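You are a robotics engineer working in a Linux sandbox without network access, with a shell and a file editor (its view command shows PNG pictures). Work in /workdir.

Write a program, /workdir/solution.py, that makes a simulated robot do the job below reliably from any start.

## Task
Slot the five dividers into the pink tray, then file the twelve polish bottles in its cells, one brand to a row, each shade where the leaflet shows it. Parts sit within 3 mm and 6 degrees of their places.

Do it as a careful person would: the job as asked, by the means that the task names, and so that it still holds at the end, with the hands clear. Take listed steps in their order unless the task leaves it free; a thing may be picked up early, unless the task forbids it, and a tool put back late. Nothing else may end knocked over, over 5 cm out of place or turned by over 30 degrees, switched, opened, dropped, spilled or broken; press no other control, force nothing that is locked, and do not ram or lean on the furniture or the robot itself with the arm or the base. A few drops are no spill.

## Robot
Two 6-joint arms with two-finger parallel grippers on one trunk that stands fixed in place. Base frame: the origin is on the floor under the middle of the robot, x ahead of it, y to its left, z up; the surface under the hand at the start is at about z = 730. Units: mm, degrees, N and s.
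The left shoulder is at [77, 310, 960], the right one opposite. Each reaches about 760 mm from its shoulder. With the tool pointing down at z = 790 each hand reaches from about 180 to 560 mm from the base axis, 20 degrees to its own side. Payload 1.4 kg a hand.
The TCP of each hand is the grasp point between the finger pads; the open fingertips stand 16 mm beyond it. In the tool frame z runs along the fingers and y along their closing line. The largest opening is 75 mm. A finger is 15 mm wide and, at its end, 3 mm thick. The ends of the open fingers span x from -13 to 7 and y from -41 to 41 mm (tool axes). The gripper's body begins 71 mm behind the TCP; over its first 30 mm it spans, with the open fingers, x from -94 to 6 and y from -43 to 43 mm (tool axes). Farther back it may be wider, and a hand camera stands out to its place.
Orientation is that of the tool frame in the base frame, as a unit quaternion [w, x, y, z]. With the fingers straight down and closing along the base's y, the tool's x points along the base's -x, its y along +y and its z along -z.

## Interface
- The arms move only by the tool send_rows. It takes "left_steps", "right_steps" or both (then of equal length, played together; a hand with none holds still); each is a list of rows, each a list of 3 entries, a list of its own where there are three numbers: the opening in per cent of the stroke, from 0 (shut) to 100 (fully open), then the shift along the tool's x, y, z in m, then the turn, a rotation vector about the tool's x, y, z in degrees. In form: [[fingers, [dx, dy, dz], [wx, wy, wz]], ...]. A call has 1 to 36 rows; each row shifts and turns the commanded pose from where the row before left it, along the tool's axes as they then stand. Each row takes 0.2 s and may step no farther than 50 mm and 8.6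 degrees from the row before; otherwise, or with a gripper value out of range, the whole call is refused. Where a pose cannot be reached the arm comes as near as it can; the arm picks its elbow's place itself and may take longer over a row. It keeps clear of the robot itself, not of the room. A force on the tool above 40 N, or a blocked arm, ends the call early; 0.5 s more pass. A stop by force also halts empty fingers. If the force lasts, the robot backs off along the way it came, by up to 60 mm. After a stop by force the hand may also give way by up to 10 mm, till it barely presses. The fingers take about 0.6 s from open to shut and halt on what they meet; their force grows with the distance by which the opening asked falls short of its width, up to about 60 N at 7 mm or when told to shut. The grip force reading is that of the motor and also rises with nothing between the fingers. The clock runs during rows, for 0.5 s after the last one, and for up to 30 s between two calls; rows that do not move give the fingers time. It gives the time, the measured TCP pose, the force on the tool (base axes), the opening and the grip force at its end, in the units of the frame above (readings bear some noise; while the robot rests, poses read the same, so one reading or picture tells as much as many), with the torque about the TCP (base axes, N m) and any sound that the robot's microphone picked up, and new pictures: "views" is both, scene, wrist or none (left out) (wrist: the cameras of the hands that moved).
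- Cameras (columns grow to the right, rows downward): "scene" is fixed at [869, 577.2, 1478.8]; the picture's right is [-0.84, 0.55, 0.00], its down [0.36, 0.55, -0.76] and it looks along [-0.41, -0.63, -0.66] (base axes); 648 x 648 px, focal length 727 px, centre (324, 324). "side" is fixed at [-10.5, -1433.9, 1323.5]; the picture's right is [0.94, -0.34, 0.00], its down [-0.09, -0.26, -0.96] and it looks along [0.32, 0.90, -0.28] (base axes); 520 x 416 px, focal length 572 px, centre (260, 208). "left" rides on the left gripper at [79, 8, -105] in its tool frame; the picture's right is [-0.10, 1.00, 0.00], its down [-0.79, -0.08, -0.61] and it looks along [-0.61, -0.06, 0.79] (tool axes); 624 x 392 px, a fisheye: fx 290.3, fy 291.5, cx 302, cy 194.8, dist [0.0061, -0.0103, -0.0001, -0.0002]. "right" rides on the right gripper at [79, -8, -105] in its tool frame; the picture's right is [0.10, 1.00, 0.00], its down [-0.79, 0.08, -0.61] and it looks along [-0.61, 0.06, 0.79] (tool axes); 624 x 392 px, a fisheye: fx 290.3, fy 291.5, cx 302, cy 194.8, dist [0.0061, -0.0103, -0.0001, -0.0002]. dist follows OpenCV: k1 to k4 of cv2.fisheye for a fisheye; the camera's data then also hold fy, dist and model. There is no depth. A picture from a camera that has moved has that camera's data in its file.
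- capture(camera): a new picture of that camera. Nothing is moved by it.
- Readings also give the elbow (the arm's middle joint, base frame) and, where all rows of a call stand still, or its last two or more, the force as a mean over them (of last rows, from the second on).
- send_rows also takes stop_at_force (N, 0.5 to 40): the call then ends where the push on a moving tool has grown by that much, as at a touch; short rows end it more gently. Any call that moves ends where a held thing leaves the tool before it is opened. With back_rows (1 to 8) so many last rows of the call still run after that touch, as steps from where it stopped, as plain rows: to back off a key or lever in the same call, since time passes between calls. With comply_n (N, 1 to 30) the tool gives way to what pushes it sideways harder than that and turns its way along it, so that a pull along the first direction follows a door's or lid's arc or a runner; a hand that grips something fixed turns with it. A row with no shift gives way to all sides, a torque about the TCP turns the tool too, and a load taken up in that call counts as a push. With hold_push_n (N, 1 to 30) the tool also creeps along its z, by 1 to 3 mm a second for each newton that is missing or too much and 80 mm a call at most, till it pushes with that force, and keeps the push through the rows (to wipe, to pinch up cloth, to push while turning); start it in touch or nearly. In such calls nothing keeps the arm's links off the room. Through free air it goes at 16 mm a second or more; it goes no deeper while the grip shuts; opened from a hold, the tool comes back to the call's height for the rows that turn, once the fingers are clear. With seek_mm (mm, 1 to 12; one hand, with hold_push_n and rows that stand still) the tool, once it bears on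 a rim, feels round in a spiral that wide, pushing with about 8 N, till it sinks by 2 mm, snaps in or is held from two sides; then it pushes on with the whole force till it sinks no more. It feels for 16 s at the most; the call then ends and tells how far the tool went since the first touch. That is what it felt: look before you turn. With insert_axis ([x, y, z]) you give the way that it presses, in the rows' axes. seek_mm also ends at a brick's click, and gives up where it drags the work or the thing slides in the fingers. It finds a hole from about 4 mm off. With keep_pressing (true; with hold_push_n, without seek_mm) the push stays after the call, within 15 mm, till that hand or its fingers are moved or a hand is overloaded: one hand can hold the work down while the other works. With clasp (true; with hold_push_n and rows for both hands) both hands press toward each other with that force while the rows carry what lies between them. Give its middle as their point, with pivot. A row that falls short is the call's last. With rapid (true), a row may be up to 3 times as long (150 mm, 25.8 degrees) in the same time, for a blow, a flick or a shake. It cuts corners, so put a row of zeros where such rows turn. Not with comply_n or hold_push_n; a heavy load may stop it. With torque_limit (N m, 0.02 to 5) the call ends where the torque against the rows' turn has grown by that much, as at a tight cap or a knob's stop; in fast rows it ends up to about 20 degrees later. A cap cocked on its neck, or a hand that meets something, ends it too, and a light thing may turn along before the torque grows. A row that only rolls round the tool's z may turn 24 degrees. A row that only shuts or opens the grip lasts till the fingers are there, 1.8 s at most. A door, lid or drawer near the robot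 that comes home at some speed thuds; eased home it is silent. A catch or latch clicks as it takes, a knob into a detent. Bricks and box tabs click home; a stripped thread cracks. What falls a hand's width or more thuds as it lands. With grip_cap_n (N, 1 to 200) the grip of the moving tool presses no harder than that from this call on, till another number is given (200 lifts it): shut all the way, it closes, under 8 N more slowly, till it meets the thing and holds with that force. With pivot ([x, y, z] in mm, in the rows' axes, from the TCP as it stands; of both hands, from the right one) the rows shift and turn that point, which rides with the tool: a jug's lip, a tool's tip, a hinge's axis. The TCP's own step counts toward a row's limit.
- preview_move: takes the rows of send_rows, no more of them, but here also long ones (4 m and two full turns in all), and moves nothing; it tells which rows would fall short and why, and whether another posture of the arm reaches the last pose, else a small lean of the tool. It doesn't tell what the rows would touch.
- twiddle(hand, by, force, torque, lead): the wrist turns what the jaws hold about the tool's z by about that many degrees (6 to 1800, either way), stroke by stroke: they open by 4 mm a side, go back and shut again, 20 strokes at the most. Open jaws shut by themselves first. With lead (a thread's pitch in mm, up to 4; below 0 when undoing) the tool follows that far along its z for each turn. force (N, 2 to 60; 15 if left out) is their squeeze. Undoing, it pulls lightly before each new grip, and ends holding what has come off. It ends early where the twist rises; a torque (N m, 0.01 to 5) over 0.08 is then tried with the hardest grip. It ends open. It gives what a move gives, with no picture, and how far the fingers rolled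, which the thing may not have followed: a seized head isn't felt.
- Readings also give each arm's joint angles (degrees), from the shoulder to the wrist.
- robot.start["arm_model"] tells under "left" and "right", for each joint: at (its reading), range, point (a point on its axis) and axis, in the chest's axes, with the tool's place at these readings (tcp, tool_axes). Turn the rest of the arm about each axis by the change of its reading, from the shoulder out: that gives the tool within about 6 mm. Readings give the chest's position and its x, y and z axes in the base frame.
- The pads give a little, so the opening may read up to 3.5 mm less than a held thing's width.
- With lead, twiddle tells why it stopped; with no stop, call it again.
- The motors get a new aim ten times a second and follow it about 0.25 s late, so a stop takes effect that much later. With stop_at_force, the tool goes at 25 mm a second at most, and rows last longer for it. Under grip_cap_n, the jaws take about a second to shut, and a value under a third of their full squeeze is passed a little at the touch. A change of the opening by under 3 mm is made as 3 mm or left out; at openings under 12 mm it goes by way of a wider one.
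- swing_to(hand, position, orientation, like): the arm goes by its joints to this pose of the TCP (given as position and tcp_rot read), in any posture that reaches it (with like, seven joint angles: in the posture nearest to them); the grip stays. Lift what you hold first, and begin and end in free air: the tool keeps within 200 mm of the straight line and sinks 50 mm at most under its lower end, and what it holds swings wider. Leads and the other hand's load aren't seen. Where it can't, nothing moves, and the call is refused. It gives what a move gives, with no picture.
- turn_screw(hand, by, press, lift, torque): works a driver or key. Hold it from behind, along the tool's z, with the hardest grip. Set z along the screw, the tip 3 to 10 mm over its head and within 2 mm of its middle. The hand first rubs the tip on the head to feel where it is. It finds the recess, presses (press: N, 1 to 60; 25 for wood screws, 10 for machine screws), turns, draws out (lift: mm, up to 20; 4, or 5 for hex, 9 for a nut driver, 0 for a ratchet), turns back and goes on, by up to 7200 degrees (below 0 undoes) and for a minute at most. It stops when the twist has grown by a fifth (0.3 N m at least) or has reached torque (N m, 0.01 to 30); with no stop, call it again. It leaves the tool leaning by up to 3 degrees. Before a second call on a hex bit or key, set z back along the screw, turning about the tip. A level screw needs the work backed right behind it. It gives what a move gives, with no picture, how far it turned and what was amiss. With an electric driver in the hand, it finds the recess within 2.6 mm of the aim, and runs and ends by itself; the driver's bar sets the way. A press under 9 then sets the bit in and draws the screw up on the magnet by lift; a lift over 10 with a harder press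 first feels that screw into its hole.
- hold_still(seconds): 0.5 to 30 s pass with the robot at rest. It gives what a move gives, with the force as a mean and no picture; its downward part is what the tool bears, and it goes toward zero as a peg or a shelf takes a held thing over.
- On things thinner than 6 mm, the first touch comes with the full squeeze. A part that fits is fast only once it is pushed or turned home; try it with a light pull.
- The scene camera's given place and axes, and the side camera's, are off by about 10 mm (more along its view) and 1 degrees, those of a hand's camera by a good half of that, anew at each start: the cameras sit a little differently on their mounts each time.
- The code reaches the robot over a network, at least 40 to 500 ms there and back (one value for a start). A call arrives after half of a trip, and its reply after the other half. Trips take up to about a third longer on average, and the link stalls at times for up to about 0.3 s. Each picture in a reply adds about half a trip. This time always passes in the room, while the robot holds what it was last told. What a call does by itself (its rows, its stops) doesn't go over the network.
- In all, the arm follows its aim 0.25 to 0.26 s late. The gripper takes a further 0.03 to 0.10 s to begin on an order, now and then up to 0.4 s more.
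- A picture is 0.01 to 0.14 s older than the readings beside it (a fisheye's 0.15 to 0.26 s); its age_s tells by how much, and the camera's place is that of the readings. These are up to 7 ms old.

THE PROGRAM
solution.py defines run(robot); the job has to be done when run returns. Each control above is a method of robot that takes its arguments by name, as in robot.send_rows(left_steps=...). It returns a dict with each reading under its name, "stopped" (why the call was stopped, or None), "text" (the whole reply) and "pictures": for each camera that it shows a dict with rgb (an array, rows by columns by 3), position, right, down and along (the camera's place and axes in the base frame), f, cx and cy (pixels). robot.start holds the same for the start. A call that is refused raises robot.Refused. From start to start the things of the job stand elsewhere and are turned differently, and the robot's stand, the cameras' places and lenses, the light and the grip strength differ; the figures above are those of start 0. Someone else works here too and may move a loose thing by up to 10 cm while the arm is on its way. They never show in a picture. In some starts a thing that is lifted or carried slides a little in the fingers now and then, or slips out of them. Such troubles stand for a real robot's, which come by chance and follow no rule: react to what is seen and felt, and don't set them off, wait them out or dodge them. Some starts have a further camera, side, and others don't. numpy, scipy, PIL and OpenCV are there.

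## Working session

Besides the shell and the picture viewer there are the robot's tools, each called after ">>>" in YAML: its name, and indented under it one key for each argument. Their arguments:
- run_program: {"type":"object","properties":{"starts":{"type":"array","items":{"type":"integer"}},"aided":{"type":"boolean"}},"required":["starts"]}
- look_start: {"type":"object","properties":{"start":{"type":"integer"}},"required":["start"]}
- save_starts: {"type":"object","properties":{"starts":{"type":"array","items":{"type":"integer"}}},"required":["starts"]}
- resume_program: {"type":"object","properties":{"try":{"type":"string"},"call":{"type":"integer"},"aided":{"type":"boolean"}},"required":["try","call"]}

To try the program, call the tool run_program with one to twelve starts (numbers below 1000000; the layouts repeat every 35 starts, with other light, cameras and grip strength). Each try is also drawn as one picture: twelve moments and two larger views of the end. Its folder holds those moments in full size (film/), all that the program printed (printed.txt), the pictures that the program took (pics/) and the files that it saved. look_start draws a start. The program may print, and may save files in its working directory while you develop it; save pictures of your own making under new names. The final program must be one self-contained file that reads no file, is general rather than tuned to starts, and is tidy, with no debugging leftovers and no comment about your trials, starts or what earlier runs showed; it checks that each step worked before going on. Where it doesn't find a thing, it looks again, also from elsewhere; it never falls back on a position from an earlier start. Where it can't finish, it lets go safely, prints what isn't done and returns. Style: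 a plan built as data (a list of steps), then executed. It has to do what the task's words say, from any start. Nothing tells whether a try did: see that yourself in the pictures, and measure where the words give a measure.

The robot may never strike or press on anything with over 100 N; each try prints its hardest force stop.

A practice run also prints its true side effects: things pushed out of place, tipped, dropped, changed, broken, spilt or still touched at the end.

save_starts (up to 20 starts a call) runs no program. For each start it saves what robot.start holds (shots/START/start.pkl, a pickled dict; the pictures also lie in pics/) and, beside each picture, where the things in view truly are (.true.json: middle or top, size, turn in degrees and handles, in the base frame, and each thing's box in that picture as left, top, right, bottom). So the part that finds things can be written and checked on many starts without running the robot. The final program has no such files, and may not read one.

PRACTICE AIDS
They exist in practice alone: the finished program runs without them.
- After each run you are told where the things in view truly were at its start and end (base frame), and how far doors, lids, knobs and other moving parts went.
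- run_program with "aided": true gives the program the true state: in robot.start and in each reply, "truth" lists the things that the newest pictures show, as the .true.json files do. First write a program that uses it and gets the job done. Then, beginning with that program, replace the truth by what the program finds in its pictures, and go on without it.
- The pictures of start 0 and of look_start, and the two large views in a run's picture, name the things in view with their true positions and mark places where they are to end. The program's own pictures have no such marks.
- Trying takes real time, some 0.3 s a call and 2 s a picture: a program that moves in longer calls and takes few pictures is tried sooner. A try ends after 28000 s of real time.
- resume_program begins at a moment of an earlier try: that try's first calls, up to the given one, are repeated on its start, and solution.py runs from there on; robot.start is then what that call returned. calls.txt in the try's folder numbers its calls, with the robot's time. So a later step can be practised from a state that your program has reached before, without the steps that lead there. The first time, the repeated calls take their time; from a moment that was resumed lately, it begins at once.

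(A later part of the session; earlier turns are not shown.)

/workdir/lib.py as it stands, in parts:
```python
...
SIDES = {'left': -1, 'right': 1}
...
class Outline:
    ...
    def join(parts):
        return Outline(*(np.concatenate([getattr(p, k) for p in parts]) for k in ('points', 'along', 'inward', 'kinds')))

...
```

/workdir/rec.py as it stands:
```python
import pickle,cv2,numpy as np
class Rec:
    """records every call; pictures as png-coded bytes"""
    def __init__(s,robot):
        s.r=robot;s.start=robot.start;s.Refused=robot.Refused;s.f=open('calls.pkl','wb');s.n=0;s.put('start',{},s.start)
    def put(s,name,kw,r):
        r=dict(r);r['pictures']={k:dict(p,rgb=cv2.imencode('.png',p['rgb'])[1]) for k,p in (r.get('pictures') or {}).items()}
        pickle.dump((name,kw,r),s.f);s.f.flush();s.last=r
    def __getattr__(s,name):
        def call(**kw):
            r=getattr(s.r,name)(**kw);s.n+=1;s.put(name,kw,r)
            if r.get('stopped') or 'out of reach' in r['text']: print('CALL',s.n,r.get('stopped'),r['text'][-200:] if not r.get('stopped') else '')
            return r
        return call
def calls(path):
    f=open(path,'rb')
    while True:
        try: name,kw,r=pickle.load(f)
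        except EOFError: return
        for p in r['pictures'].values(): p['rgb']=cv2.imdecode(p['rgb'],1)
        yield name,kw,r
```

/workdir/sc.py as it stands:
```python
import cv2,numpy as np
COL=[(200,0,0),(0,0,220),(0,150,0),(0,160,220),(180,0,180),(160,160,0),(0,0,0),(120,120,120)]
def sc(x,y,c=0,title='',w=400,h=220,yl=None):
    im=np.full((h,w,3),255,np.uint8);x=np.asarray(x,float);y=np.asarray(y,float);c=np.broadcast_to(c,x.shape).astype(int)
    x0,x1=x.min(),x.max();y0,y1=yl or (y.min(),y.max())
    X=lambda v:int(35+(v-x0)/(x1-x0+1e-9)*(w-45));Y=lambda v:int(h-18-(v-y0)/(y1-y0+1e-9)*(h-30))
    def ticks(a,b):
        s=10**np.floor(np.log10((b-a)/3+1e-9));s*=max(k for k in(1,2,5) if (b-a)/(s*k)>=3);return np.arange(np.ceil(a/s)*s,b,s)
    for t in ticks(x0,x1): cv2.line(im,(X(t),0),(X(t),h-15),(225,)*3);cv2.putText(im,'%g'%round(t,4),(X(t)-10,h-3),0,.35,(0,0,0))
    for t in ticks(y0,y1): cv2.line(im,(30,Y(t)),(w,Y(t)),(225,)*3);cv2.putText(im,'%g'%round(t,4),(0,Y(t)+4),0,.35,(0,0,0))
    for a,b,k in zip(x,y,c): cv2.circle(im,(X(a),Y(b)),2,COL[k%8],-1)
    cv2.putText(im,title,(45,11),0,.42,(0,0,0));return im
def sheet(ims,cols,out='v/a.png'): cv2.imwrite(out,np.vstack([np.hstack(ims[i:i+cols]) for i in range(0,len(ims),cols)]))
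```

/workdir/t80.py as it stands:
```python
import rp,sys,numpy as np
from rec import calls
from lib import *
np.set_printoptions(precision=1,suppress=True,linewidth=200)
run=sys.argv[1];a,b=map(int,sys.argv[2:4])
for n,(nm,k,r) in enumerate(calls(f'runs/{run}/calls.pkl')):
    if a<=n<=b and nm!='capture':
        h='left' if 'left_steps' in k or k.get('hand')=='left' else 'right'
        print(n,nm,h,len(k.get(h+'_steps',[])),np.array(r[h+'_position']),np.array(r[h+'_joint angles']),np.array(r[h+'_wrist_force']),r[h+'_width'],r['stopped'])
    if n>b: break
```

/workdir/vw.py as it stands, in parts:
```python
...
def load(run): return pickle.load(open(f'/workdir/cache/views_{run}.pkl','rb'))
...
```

View /workdir/v/a.png

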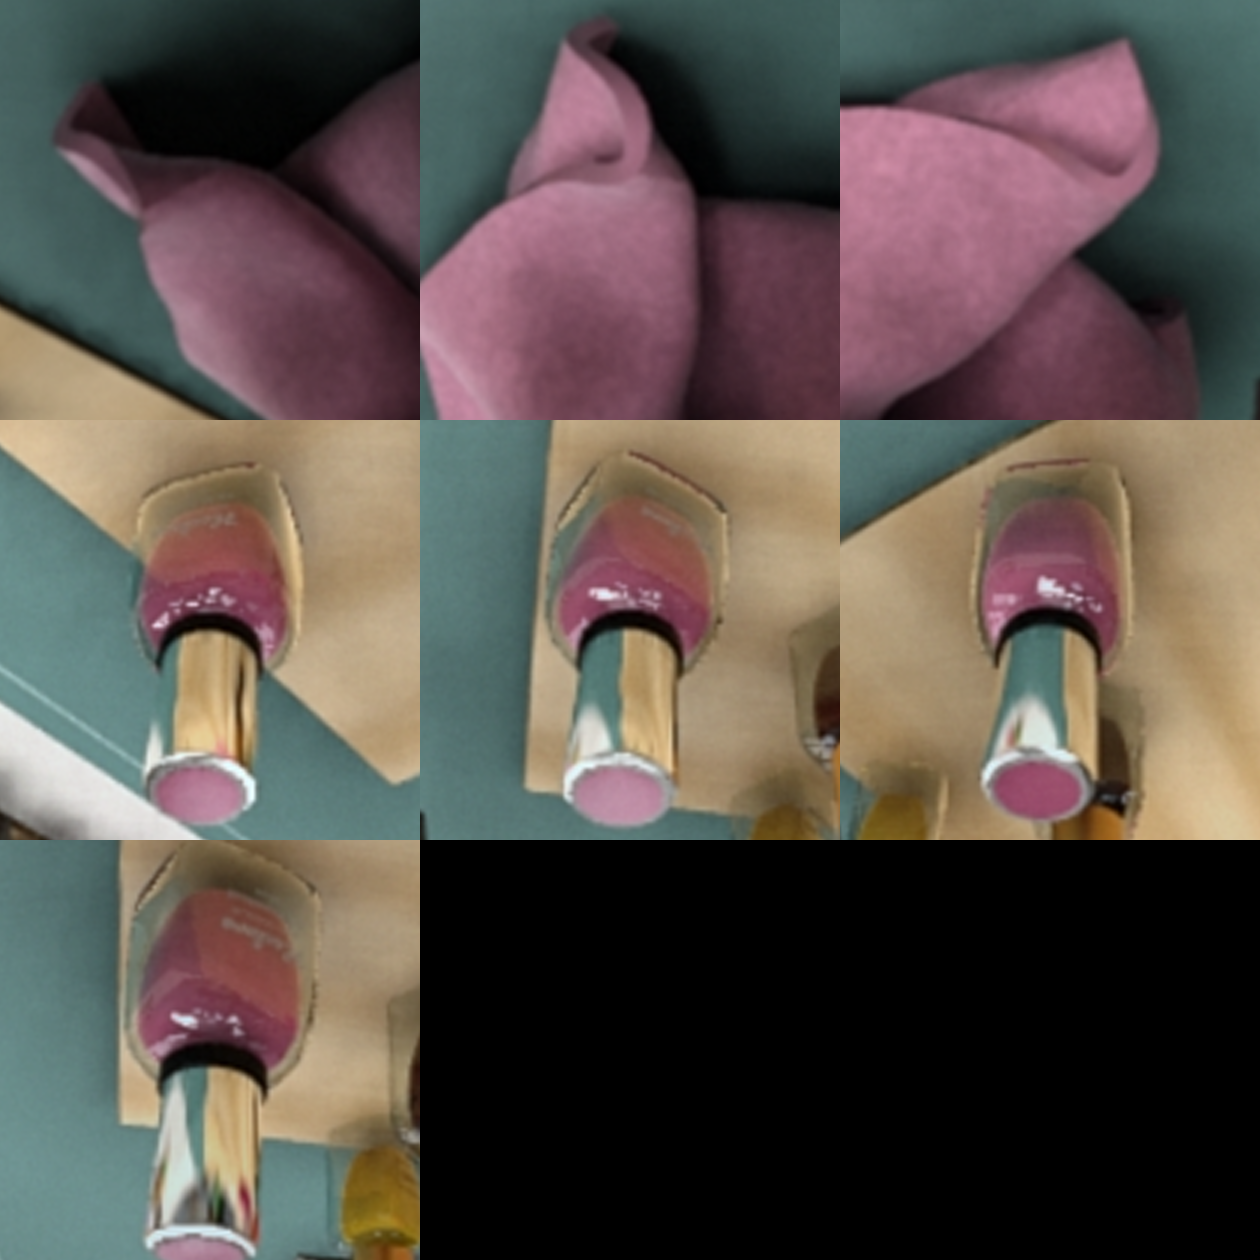

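```bash
cd /workdir && ./lg 024_start0 27 93 | cut -c1-150 | grep -v "found"
```

```text
27 MOVE tray left 2.3 grip [-44.4 82.2 32.4] [0.3 0 -0.9] to [549 0.9 736] [0 0 1]
30 look left b0.41 t0.83 trim [0.3 0.5 -0.2 -0.1 0 -0.2] tray [60.3 0.4 -0.1]
32 take tray miss [-0.5 -0.7 -1 -0.1 -0.3 -0.2] width 2.6/2.5
36 look left b0.55 t0.77 trim [0.5 1.1 -0.2 0 0 -0.1] tray [20.7 2.3 10.8]
36 MOVE long divider 1 left 4.5 grip [25.8 0 27.2] [-0.4 0 -0.9] to [570.8 6.1 740] [0 0 1]
38 look left b0.57 t0.62 trim [0.1 0.7 0.1 0 0 0] tray [20.8 4.3 10.9]
38 recognise long divider 1 [-0.1 2.9 0 0 0 -0.1] 0.89 80
40 take long divider 1 miss [0.2 -0.1 1 0 -0.1 -0.1] width 1.7/2.0
43 look left b0.50 t0.83 trim [0.4 0.7 -0.1 0 0.1 -0.1] tray [21.1 3.8 10.5]
43 held [0 1.8 0 0.2 0 0.4] 0.38 14 w 1.7
43 over [0.2 -4.5 3.1 0.2 -4.9 2.9]
45 look left b0.48 t0.73 trim [0.4 0.4 -0.1 0 0.1 -0.1] tray [21.1 4.1 10.6]
45 held [0 -0.3 0 0 0 -0.1] 0.04 15 w 1.7
45 down 1 [-1 1.4 -0.8 -1 0.5 -1.3]
48 look left b0.50 t0.74 trim [0.4 -0.3 0.1 -0.1 0.1 -0.1] tray [21.1 3.6 10.5]
48 held [0 0 0 0 0 0] 0.00 14 w 1.7
48 down 1 [-0.1 1.1 -1.8 -0.1 1.6 -1.8]
51 look left b0.52 t0.70 trim [0.2 0.1 0.2 0 0 -0.1] tray [21.1 3.8 10.5]
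51 held [0 -0.3 0 -0.1 0 -0.1] 0.04 15 w 1.7
51 down 1 [1.9 -1.6 -1.3 1.9 -0.6 -1.3]
54 look left b0.51 t0.76 trim [0.2 0.3 0.3 0 0 0] tray [21 3.4 10.5]
54 held [0 -0.2 0 0 0 -0.1] 0.08 15 w 1.7
54 down 1 [-0.2 -1.9 2.7 -0.2 -1.6 1.7]
57 look left b0.51 t0.75 trim [0.5 0.6 0 0.1 -0.1 0] tray [21.1 3.6 10.5]
57 held [0 -0.2 0 0 0 0] 0.12 15 w 1.7
57 down 1 [0.5 -2.1 2.7 0.5 -1.6 2.3]
58 MISHAP the long divider 1 would not go in
60 look left b0.50 t0.84 trim [0.3 1 -0.1 0 0 0.1] tray [21 3.8 10.5]
60 held [0 0.1 0 -0.1 0 -0.1] 0.38 14 w 1.7
60 over [0 -4.6 3.1 0 -3.6 2.4]
62 look left b0.49 t0.76 trim [-0.2 -0.3 -0.5 0 0.1 -0.1] tray [21.1 3.8 10.5]
62 held [0 0 0 0 0 0] 0.00 14 w 1.7
62 down 1 [-2.7 1.9 -0.2 -2.7 0.9 -1.1]
65 look left b0.51 t0.73 trim [0.3 0 0.3 0.1 -0.1 -0.1] tray [21.1 3.7 10.5]
65 held [0 -0.3 0 0 0 -0.1] 0.04 15 w 1.7
65 down 1 [1.8 -4.1 0.4 1.8 -3.3 0.3]
68 look left b0.50 t0.75 trim [0.1 0.3 0 0 0 0] tray [21 3.4 10.5]
68 held [0 -0.2 0 0 0 -0.1] 0.08 15 w 1.7
68 down 1 [0.5 -1.8 3 0.5 -1.5 2]
71 look left b0.47 t0.76 trim [0.1 0.8 0.2 0 0 0] tray [21 3.9 10.5]
71 held [0 -0.2 0 0 0 -0.1] 0.08 15 w 1.7
71 down 1 [0.7 -2.3 2.7 0.7 -1.3 2.5]
74 look left b0.48 t0.75 trim [0.4 0.3 0.2 0 0 0] tray [21 3.5 10.5]
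74 held [0 0 0 0 0 0] 0.00 14 w 1.7
74 down 1 [-1.3 4.3 -0.6 -1.4 3.8 -1.6]
75 MISHAP the long divider 1 would not go in
77 look left b0.62 t0.64 trim [0.2 1.1 0.1 0 0 0] tray [21.1 4.8 11]
77 held [0 0.2 0 -0.1 0 -0.3] 0.50 14 w 1.7
77 over [-0.8 -1.5 3.3 -0.8 -0.6 1.8]
79 look left b0.33 t0.62 trim [0 -0.5 -0.1 0 -0.1 0.1] tray [21 3.2 11.1]
79 held [0 0 0 0 0 0] 0.08 14 w 1.7
79 down 1 [-3.3 -1.2 9.5 -3.3 -1 9.4]
82 look left b0.31 t0.58 trim [0.6 -0.1 0.1 0 0 0.2] tray [20.8 2.3 11]
82 held [0 0 0 0 0 0] 0.04 14 w 1.7
82 down 1 [-1.2 -0.4 9.7 -1.2 0.6 9.2]
85 look left b0.33 t0.57 trim [-0.6 -1.6 0 -0.1 0 0] tray [20.9 2.9 11.1]
85 held [0 0 0 0 0 0] 0.04 14 w 1.7
85 down 1 [-0.6 0.4 9.5 -0.6 0.5 9.1]
88 look left b0.29 t0.57 trim [0.4 -0.1 -0.1 0 0 0.2] tray [20.7 2.1 11]
88 held [0 0 0 0 0 0] 0.17 14 w 1.7
88 down 1 [1.3 -0.5 9.3 1.3 -0.5 9.2]
91 look left b0.33 t0.58 trim [-0.6 -1.1 0.1 0 0 0] tray [20.9 2.6 11.1]
91 held [0 0 0 0 0 0] 0.04 14 w 1.7
91 down 1 [-1.5 1.8 9.5 -1.5 1.9 9.1]
92 MISHAP the long divider 1 would not go in
```

```bash
cd /workdir && export OMP_NUM_THREADS=1 OPENBLAS_NUM_THREADS=1 && python3 t80.py 024_start0 42 56 | cut -c1-130; grep -h "MOVE long\|MOVE tray\|MOVE short" runs/024_start{17,5,4}/log.txt | sed -E 's/ +/ /g' | cut -c1-120; ./lg 024_start17 27 125 | grep -E "down 1|MISHAP" | cut -c1-80
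```

```text
42 send_rows left 13 [536.2   0.1 820.9] [ 29.5  61.2   0.   49.7  47.5  70.1 -46.1] [-2.9  1.9  1.4] 1.7 None
44 send_rows left 6 [530.1   4.  803. ] [ 29.3  59.8   0.   56.5  42.1  69.7 -46.4] [ 2.5 -1.5 -2.1] 1.7 None
46 send_rows left 4 [529.9   4.  820.2] [ 29.3  58.2   0.   55.7  44.2  69.7 -46.5] [-0.7  0.  -3. ] 1.7 None
47 send_rows left 6 [529.2   5.2 801.1] [ 29.2  60.1   0.   56.2  42.5  69.7 -45.9] [-6.3  2.5  0.4] 1.7 None
49 send_rows left 4 [530.8   3.5 820.7] [ 29.3  59.1   0.   53.7  45.7  69.7 -45.9] [ 2.7 -1.9 -2.9] 1.7 None
50 send_rows left 6 [531.2   7.5 801.3] [ 28.9  60.2   0.   55.9  42.7  69.7 -46.1] [ 1.1 -0.6  1.8] 1.7 None
52 send_rows left 4 [533.    7.1 821.1] [ 28.9  59.    0.   53.9  45.6  69.7 -46.2] [-0.7 -0.3 -1.7] 1.7 None
53 send_rows left 6 [530.5   2.9 804.6] [ 29.4  59.8   0.   56.   42.4  69.7 -46.2] [1.4 0.3 1.9] 1.7 None
55 send_rows left 3 [529.5   5.3 817.1] [ 29.2  58.7   0.   55.2  44.6  69.7 -46.2] [ 0.5  0.6 -3.2] 1.7 None
56 send_rows left 5 [530.4   3.7 805.2] [ 29.4  59.6   0.   56.3  42.4  70.  -46.2] [0.  0.  1.6] 1.7 None
27 MOVE long divider 1 right 1.2 grip [-22.8 0. 28. ] [ 0.1 0. -1. ] to [442.9 -60.1 740. ] [0. 0. 1.]
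44 MOVE long divider 2 right 1.3 grip [-22.8 0. 28. ] [ 0.1 0. -1. ] to [402.8 -59.6 740. ] [0. 0. 1.]
58 MOVE short divider 1 left 3.6 grip [ 4.6 -0. 27.5] [-0.3 0. -0.9] to [426.6 -59.2 740. ] [0. 0. 1.]
73 MOVE short divider 2 left 3.3 grip [ 4.6 -0. 27.5] [-0.3 0. -0.9] to [427.1 -21.6 740. ] [0. 0. 1.]
87 MOVE tray right 0.5 grip [-41. -82.2 33. ] [ 0. 0. -1.] to [422.4 -60.2 736. ] [0. 0. 1.]
96 MOVE short divider 3 right 12.5 grip [-3.8 0. 27.7] [ 0.3 0. -1. ] to [ 423.8 -100.9 740. ] [0. 0. 1.]
119 MOVE long divider 1 right 3.8 grip [-24.3 0. 27.7] [ 0.3 0. -1. ] to [445.5 -57.9 740. ] [0. 0. 1.]
170 MOVE long divider 2 right 3.6 grip [-24.3 0. 27.7] [ 0.3 0. -1. ] to [408. -59.4 740. ] [0. 0. 1.]
196 MOVE short divider 1 right 3.8 grip [ 4.6 -0. 27.5] [-0.3 0. -0.9] to [436.7 -54.1 740. ] [0. 0. 1.]
210 MOVE short divider 2 right 3.8 grip [ 4.6 -0. 27.5] [-0.3 0. -0.9] to [438.3 -10. 740. ] [0. 0. 1.]
224 MOVE short divider 3 right 3.8 grip [-4.6 0. 27.5] [ 0.3 0. -0.9] to [438. -87.7 740. ] [0. 0. 1.]
247 MOVE tray right 0.4 grip [-41. -82.2 33. ] [ 0. 0. -1.] to [422.4 -60.2 736. ] [0. 0. 1.]
256 MOVE short divider 2 right 4.3 grip [ 4.6 -0. 27.5] [-0.3 0. -0.9] to [425.5 -18.1 740. ] [0. 0. 1.]
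27 MOVE long divider 1 right 3.6 grip [-25.1 0. 27.5] [ 0.3 0. -0.9] to [531. -75.6 740. ] [0. 0. 1.]
44 MOVE long divider 2 right 2.9 grip [-25.1 0. 27.5] [ 0.3 0. -0.9] to [491.6 -76.9 740. ] [0. 0. 1.]
66 MOVE short divider 1 right 3.5 grip [-4.6 0. 27.5] [ 0.3 0. -0.9] to [512.7 -79.5 740. ] [0. 0. 1.]
83 MOVE short divider 2 right 4.2 grip [-4.6 0. 27.5] [ 0.3 0. -0.9] to [512.3 -36.9 740. ] [0. 0. 1.]
103 MOVE short divider 3 right 3.6 grip [-4.6 0. 27.5] [ 0.3 0. -0.9] to [ 511.9 -117.7 740. ] [0. 0. 1.]
27 MOVE long divider 1 right 1.8 grip [-22.8 0. 28. ] [ 0.1 0. -1. ] to [474.9 -67.4 740. ] [0. 0. 1.]
44 MOVE long divider 2 right 1.3 grip [-22.8 0. 28. ] [ 0.1 0. -1. ] to [434.7 -68.3 740. ] [0. 0. 1.]
64 MOVE short divider 1 right 3.4 grip [-4.6 0. 27.5] [ 0.3 0. -0.9] to [463.4 -66. 740. ] [0. 0. 1.]
81 MOVE short divider 2 left 4.0 grip [ 5.3 -0. 27.2] [-0.4 0. -0.9] to [464.1 -21.7 740. ] [0. 0. 1.]
100 MOVE tray right 0.7 grip [-41. -82.2 33. ] [ 0. 0. -1.] to [454.4 -67.4 736. ] [0. 0. 1.]
109 MOVE tray right 0.6 grip [-41. -82.2 33. ] [ 0. 0. -1.] to [454.4 -67.4 736. ] [0. 0. 1.]
117 MOVE short divider 3 right 4.3 grip [-3.8 0. 27.7] [ 0.3 0. -1. ] to [ 457. -109.3 740. ] [0. 0. 1.]
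140 MOVE short divider 2 right 4.1 grip [ 4.6 -0. 27.5] [-0.3 0. -0.9] to [459.2 -26.6 740. ] [0. 0. 1.]
36 down 1 [0.6 -1.9 -0.6 0.6 -2 0]
39 down 1 [-0.4 1.1 -1 -0.4 0.2 -1]
53 down 1 [0.4 -0.6 -0.8 0.4 -1.1 -0.5]
68 down 1 [-0.5 0.5 0 -0.5 0.3 -0.2]
82 down 1 [-1.2 0.5 0.4 -1.2 0 0]
105 down 1 [-0.1 1.2 -0.3 -0.1 1 -0.4]
```

```bash
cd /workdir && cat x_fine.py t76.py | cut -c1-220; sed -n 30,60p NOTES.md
```

```text
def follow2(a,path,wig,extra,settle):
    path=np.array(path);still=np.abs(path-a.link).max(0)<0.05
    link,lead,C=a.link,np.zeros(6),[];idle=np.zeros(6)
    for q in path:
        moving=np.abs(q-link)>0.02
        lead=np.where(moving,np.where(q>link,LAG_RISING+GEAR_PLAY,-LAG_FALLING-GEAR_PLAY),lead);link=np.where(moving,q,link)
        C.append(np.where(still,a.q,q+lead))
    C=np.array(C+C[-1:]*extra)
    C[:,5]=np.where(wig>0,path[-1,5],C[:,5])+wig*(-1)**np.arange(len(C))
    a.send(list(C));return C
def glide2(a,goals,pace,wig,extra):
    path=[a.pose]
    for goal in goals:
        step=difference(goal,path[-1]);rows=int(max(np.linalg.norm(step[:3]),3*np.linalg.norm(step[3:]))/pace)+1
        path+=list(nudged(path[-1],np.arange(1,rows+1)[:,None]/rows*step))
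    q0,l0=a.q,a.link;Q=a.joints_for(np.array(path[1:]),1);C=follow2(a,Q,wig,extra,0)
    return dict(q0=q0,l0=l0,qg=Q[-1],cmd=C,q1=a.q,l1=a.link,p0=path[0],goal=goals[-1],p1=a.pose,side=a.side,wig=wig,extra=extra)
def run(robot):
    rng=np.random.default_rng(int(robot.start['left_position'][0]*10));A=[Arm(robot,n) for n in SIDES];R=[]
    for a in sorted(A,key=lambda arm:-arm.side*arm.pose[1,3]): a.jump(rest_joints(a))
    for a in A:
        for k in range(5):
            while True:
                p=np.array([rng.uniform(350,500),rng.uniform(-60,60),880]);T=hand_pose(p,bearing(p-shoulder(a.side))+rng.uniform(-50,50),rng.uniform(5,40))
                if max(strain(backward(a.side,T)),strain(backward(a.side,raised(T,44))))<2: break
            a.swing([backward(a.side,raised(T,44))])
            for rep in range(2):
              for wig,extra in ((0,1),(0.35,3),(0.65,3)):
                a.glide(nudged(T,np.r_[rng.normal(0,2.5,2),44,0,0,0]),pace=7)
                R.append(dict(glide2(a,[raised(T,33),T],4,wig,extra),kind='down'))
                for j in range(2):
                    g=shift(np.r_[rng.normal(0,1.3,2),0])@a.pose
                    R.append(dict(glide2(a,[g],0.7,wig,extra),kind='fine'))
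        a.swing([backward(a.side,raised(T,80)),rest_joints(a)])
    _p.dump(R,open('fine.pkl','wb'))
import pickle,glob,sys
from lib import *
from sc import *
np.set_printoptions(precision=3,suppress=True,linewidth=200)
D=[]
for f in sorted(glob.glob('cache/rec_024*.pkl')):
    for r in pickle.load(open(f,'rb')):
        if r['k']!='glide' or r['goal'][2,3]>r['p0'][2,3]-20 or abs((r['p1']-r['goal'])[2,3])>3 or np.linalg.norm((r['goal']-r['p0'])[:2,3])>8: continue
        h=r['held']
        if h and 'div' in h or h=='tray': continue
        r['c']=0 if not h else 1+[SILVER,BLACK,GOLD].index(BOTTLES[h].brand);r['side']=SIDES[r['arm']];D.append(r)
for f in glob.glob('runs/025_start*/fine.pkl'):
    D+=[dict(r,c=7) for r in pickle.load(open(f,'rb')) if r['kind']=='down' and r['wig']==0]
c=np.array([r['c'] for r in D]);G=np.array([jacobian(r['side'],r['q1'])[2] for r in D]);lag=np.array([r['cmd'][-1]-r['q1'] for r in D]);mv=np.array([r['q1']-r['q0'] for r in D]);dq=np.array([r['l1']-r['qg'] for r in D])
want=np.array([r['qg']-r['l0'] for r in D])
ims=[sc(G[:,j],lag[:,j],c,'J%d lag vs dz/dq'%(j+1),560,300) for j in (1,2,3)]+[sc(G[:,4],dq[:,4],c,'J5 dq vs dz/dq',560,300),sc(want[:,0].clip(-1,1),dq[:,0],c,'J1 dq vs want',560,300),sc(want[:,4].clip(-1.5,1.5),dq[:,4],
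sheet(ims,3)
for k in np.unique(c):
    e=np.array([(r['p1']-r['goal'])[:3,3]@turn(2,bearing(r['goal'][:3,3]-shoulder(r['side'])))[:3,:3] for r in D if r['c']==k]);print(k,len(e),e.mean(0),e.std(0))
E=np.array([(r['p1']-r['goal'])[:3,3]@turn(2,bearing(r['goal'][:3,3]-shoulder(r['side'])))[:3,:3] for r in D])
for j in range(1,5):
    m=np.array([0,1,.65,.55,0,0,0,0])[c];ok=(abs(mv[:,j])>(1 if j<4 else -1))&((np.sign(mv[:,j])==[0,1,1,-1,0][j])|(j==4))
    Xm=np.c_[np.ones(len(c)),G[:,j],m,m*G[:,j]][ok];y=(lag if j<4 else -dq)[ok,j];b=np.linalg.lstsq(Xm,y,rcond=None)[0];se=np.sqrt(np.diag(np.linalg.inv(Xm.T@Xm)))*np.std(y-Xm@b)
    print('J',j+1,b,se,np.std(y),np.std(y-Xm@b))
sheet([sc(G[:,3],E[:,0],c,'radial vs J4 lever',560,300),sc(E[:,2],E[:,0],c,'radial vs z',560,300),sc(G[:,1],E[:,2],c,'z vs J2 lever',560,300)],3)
```

```bash
cd /workdir && export OMP_NUM_THREADS=1 OPENBLAS_NUM_THREADS=1 && cat > t87.py <<'E'
import pickle,glob,sys
from lib import *
np.set_printoptions(precision=2,suppress=True,linewidth=200)
for f in sorted(glob.glob('cache/rec_024*.pkl')):
  R=[r for r in pickle.load(open(f,'rb')) if r['k']=='glide' and abs((r['p1']-r['goal'])[2,3])<4 and r['held']!='tray']
  for arm in SIDES:
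    D=[r for r in R if r['arm']==arm]
    if len(D)<10: continue
    lag=np.array([r['cmd'][-1]-r['q1'] for r in D]);mv=np.array([r['q1']-r['q0'] for r in D]);o=[]
    for j in (0,3,4):
        for s in (1,-1):
            k=(mv[:,j]*s>.15)&(lag[:,j]*s>-.1);o.append('%5.2f±%.2f(%2d)'%(np.median(lag[k,j]),lag[k,j].std(),k.sum()) if k.sum()>2 else ' '*14)
    print(f[14:-4].ljust(8),arm[0],*o)
D=[r for r in pickle.load(open('cache/rec_024_start0.pkl','rb')) if r['k']=='glide' and 43<r['n']<76]
for r in D: print(r['n'],'q0 %.2f l0 %.2f goal %.2f cmd'%(r['q0'][0],r['l0'][0],r['qg'][0]),np.array(r['cmd'])[:,0],'q1 %.2f l1 %.2f'%(r['q1'][0],r['l1'][0]))
E
python3 t87.py
```

```text
start0   l  0.20±0.11(25) -0.25±0.10(18)  0.48±0.30(50) -0.43±0.51(46)  0.47±0.18(16) -0.51±0.09(16)
start0   r  0.23±0.08(17) -0.21±0.05( 7)  0.55±0.25(22) -0.75±0.33(29)  0.53±0.09(11) -0.49±0.12( 5)
start17  l  0.16±0.07(13) -0.16±0.08(19)  0.45±0.21(28) -0.52±0.25(27)  0.51±0.11(10) -0.62±0.25( 6)
start17  r  0.20±0.08(27) -0.26±0.08(33)  0.43±0.26(48) -0.47±0.29(66)  0.51±0.19(28) -0.47±0.16(34)
start26  l  0.49±0.11(20) -0.03±0.04(10)  0.37±0.24(22) -0.58±0.31(29)  0.44±0.13(10) -0.53±0.18(11)
start26  r  0.20±0.04(18) -0.20±0.05(12)  0.69±0.18(33) -0.83±0.23(36)  0.33±0.17(11) -0.38±0.16( 9)
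start4   l  0.26±0.07(11) -0.26±0.05( 6)  0.65±0.21(13) -0.82±0.31(21)  0.34±0.09( 7) -0.31±0.18( 9)
start4   r  0.18±0.08(26) -0.23±0.08(17)  0.48±0.25(49) -0.62±0.36(62)  0.49±0.22(22) -0.54±0.20(22)
start8   l  0.20±0.08(15) -0.27±0.07( 9)  0.53±0.29(42) -0.70±0.32(47)  0.45±0.20(16) -0.50±0.09( 5)
start8   r  0.19±0.07(21) -0.19±0.10(15)  0.37±0.27(34) -0.57±0.34(44)  0.47±0.16(17) -0.60±0.12(14)
44 q0 29.48 l0 29.62 goal 29.35 cmd [29.15 29.1  29.05 29.   28.94 28.94] q1 29.32 l1 29.46
46 q0 29.32 l0 29.46 goal 29.44 cmd [29.32 29.32 29.32 29.32] q1 29.34 l1 29.46
47 q0 29.34 l0 29.46 goal 29.27 cmd [29.01 28.97 28.93 28.9  28.86 28.86] q1 29.23 l1 29.37
49 q0 29.23 l0 29.37 goal 29.35 cmd [29.23 29.23 29.23 29.23] q1 29.31 l1 29.37
50 q0 29.31 l0 29.37 goal 29.19 cmd [28.93 28.89 28.86 28.82 28.78 28.78] q1 28.93 l1 29.07
52 q0 28.93 l0 29.07 goal 29.05 cmd [28.93 28.93 28.93 28.93] q1 28.89 l1 29.03
53 q0 28.89 l0 29.03 goal 29.32 cmd [29.5  29.56 29.62 29.67 29.73 29.73] q1 29.40 l1 29.26
55 q0 29.40 l0 29.26 goal 29.24 cmd [29.4 29.4 29.4] q1 29.23 l1 29.26
56 q0 29.23 l0 29.26 goal 29.45 cmd [29.71 29.76 29.81 29.86 29.86] q1 29.42 l1 29.28
58 q0 29.42 l0 29.28 goal 29.26 cmd [29.42 29.42 29.42] q1 29.32 l1 29.28
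61 q0 29.85 l0 29.71 goal 29.44 cmd [29.25 29.2  29.14 29.09 29.03 29.03] q1 29.38 l1 29.52
63 q0 29.38 l0 29.52 goal 29.51 cmd [29.38 29.38 29.38 29.38] q1 29.37 l1 29.51
64 q0 29.37 l0 29.51 goal 29.18 cmd [29.03 28.97 28.9  28.84 28.77 28.77] q1 28.91 l1 29.05
66 q0 28.91 l0 29.05 goal 29.03 cmd [28.91 28.91 28.91 28.91] q1 28.98 l1 29.05
67 q0 28.98 l0 29.05 goal 29.33 cmd [29.53 29.6  29.67 29.74 29.74] q1 29.35 l1 29.21
69 q0 29.35 l0 29.21 goal 29.20 cmd [29.35 29.35 29.35] q1 29.09 l1 29.21
70 q0 29.09 l0 29.21 goal 29.51 cmd [29.68 29.74 29.8  29.86 29.92 29.92] q1 29.46 l1 29.32
72 q0 29.46 l0 29.32 goal 29.30 cmd [29.46 29.46 29.46] q1 29.23 l1 29.32
73 q0 29.23 l0 29.32 goal 29.58 cmd [29.78 29.83 29.89 29.94 29.99 29.99] q1 29.87 l1 29.73
75 q0 29.87 l0 29.73 goal 29.70 cmd [29.87 29.87 29.87 29.87] q1 29.72 l1 29.73
```

```bash
cd /workdir && export OMP_NUM_THREADS=1 OPENBLAS_NUM_THREADS=1 && cat > t88.py <<'E'
import pickle,glob,sys
from lib import *
np.set_printoptions(precision=2,suppress=True,linewidth=200)
D=[]
for f in sorted(glob.glob('cache/rec_024*.pkl')):
  D+=[dict(r,g=f+r['arm']) for r in pickle.load(open(f,'rb')) if r['k']=='glide' and abs((r['p1']-r['goal'])[2,3])<4 and r['held']!='tray' and '26' not in f]
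for f in glob.glob('runs/025_start*/fine.pkl'): D+=[r for r in pickle.load(open(f,'rb')) if r['wig']==0]
for j in range(5):
    want=np.array([r['qg'][j]-r['l0'][j] for r in D]);lag=np.array([r['cmd'][-1][j]-r['q1'][j] for r in D]);o=[]
    for a,b in((0,.05),(.05,.2),(.2,.4),(.4,.8),(.8,1.6),(1.6,3),(3,99)):
        s=[]
        for sg in(1,-1):
            k=(want*sg>=a)&(want*sg<b);s.append('%5.2f±%.2f'%(np.median(lag[k]),1.48*np.median(abs(lag[k]-np.median(lag[k])))) if k.sum()>5 else ' '*10)
        o.append(' '.join(s))
    print('J%d'%(j+1),*o,sep='|')
E
python3 t88.py
```

```text
J1|-0.01±0.06  0.02±0.09| 0.15±0.16 -0.01±0.20| 0.21±0.08 -0.21±0.20| 0.24±0.09 -0.23±0.08| 0.05±0.28           |                     |                     
J2|            0.02±0.05| 0.78±0.12 -1.31±0.10| 0.87±0.11 -1.18±0.18| 0.89±0.26 -1.13±0.20| 0.89±0.20 -1.24±0.22| 0.82±0.18 -1.38±0.23| 0.82±0.16 -1.22±0.20
J3|           -0.10±0.13| 0.26±0.34 -0.77±0.35| 0.36±0.29 -0.86±0.35| 0.33±0.30 -0.67±0.25| 0.21±0.31 -0.69±0.38| 0.27±0.22 -0.66±0.31| 0.38±0.28 -0.77±0.36
J4| 0.02±0.16 -0.08±0.04| 0.27±0.28 -0.41±0.15| 0.54±0.24 -0.49±0.27| 0.37±0.60  0.28±0.26| 0.21±0.19 -0.40±0.52| 0.47±0.26 -0.23±0.21| 0.48±0.31 -0.60±0.33
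J5|-0.00±0.03  0.00±0.02| 0.35±0.24 -0.22±0.35| 0.52±0.18 -0.45±0.18| 0.54±0.12 -0.36±0.33| 0.73±0.24 -0.65±0.13|           -0.55±0.18|                     
```

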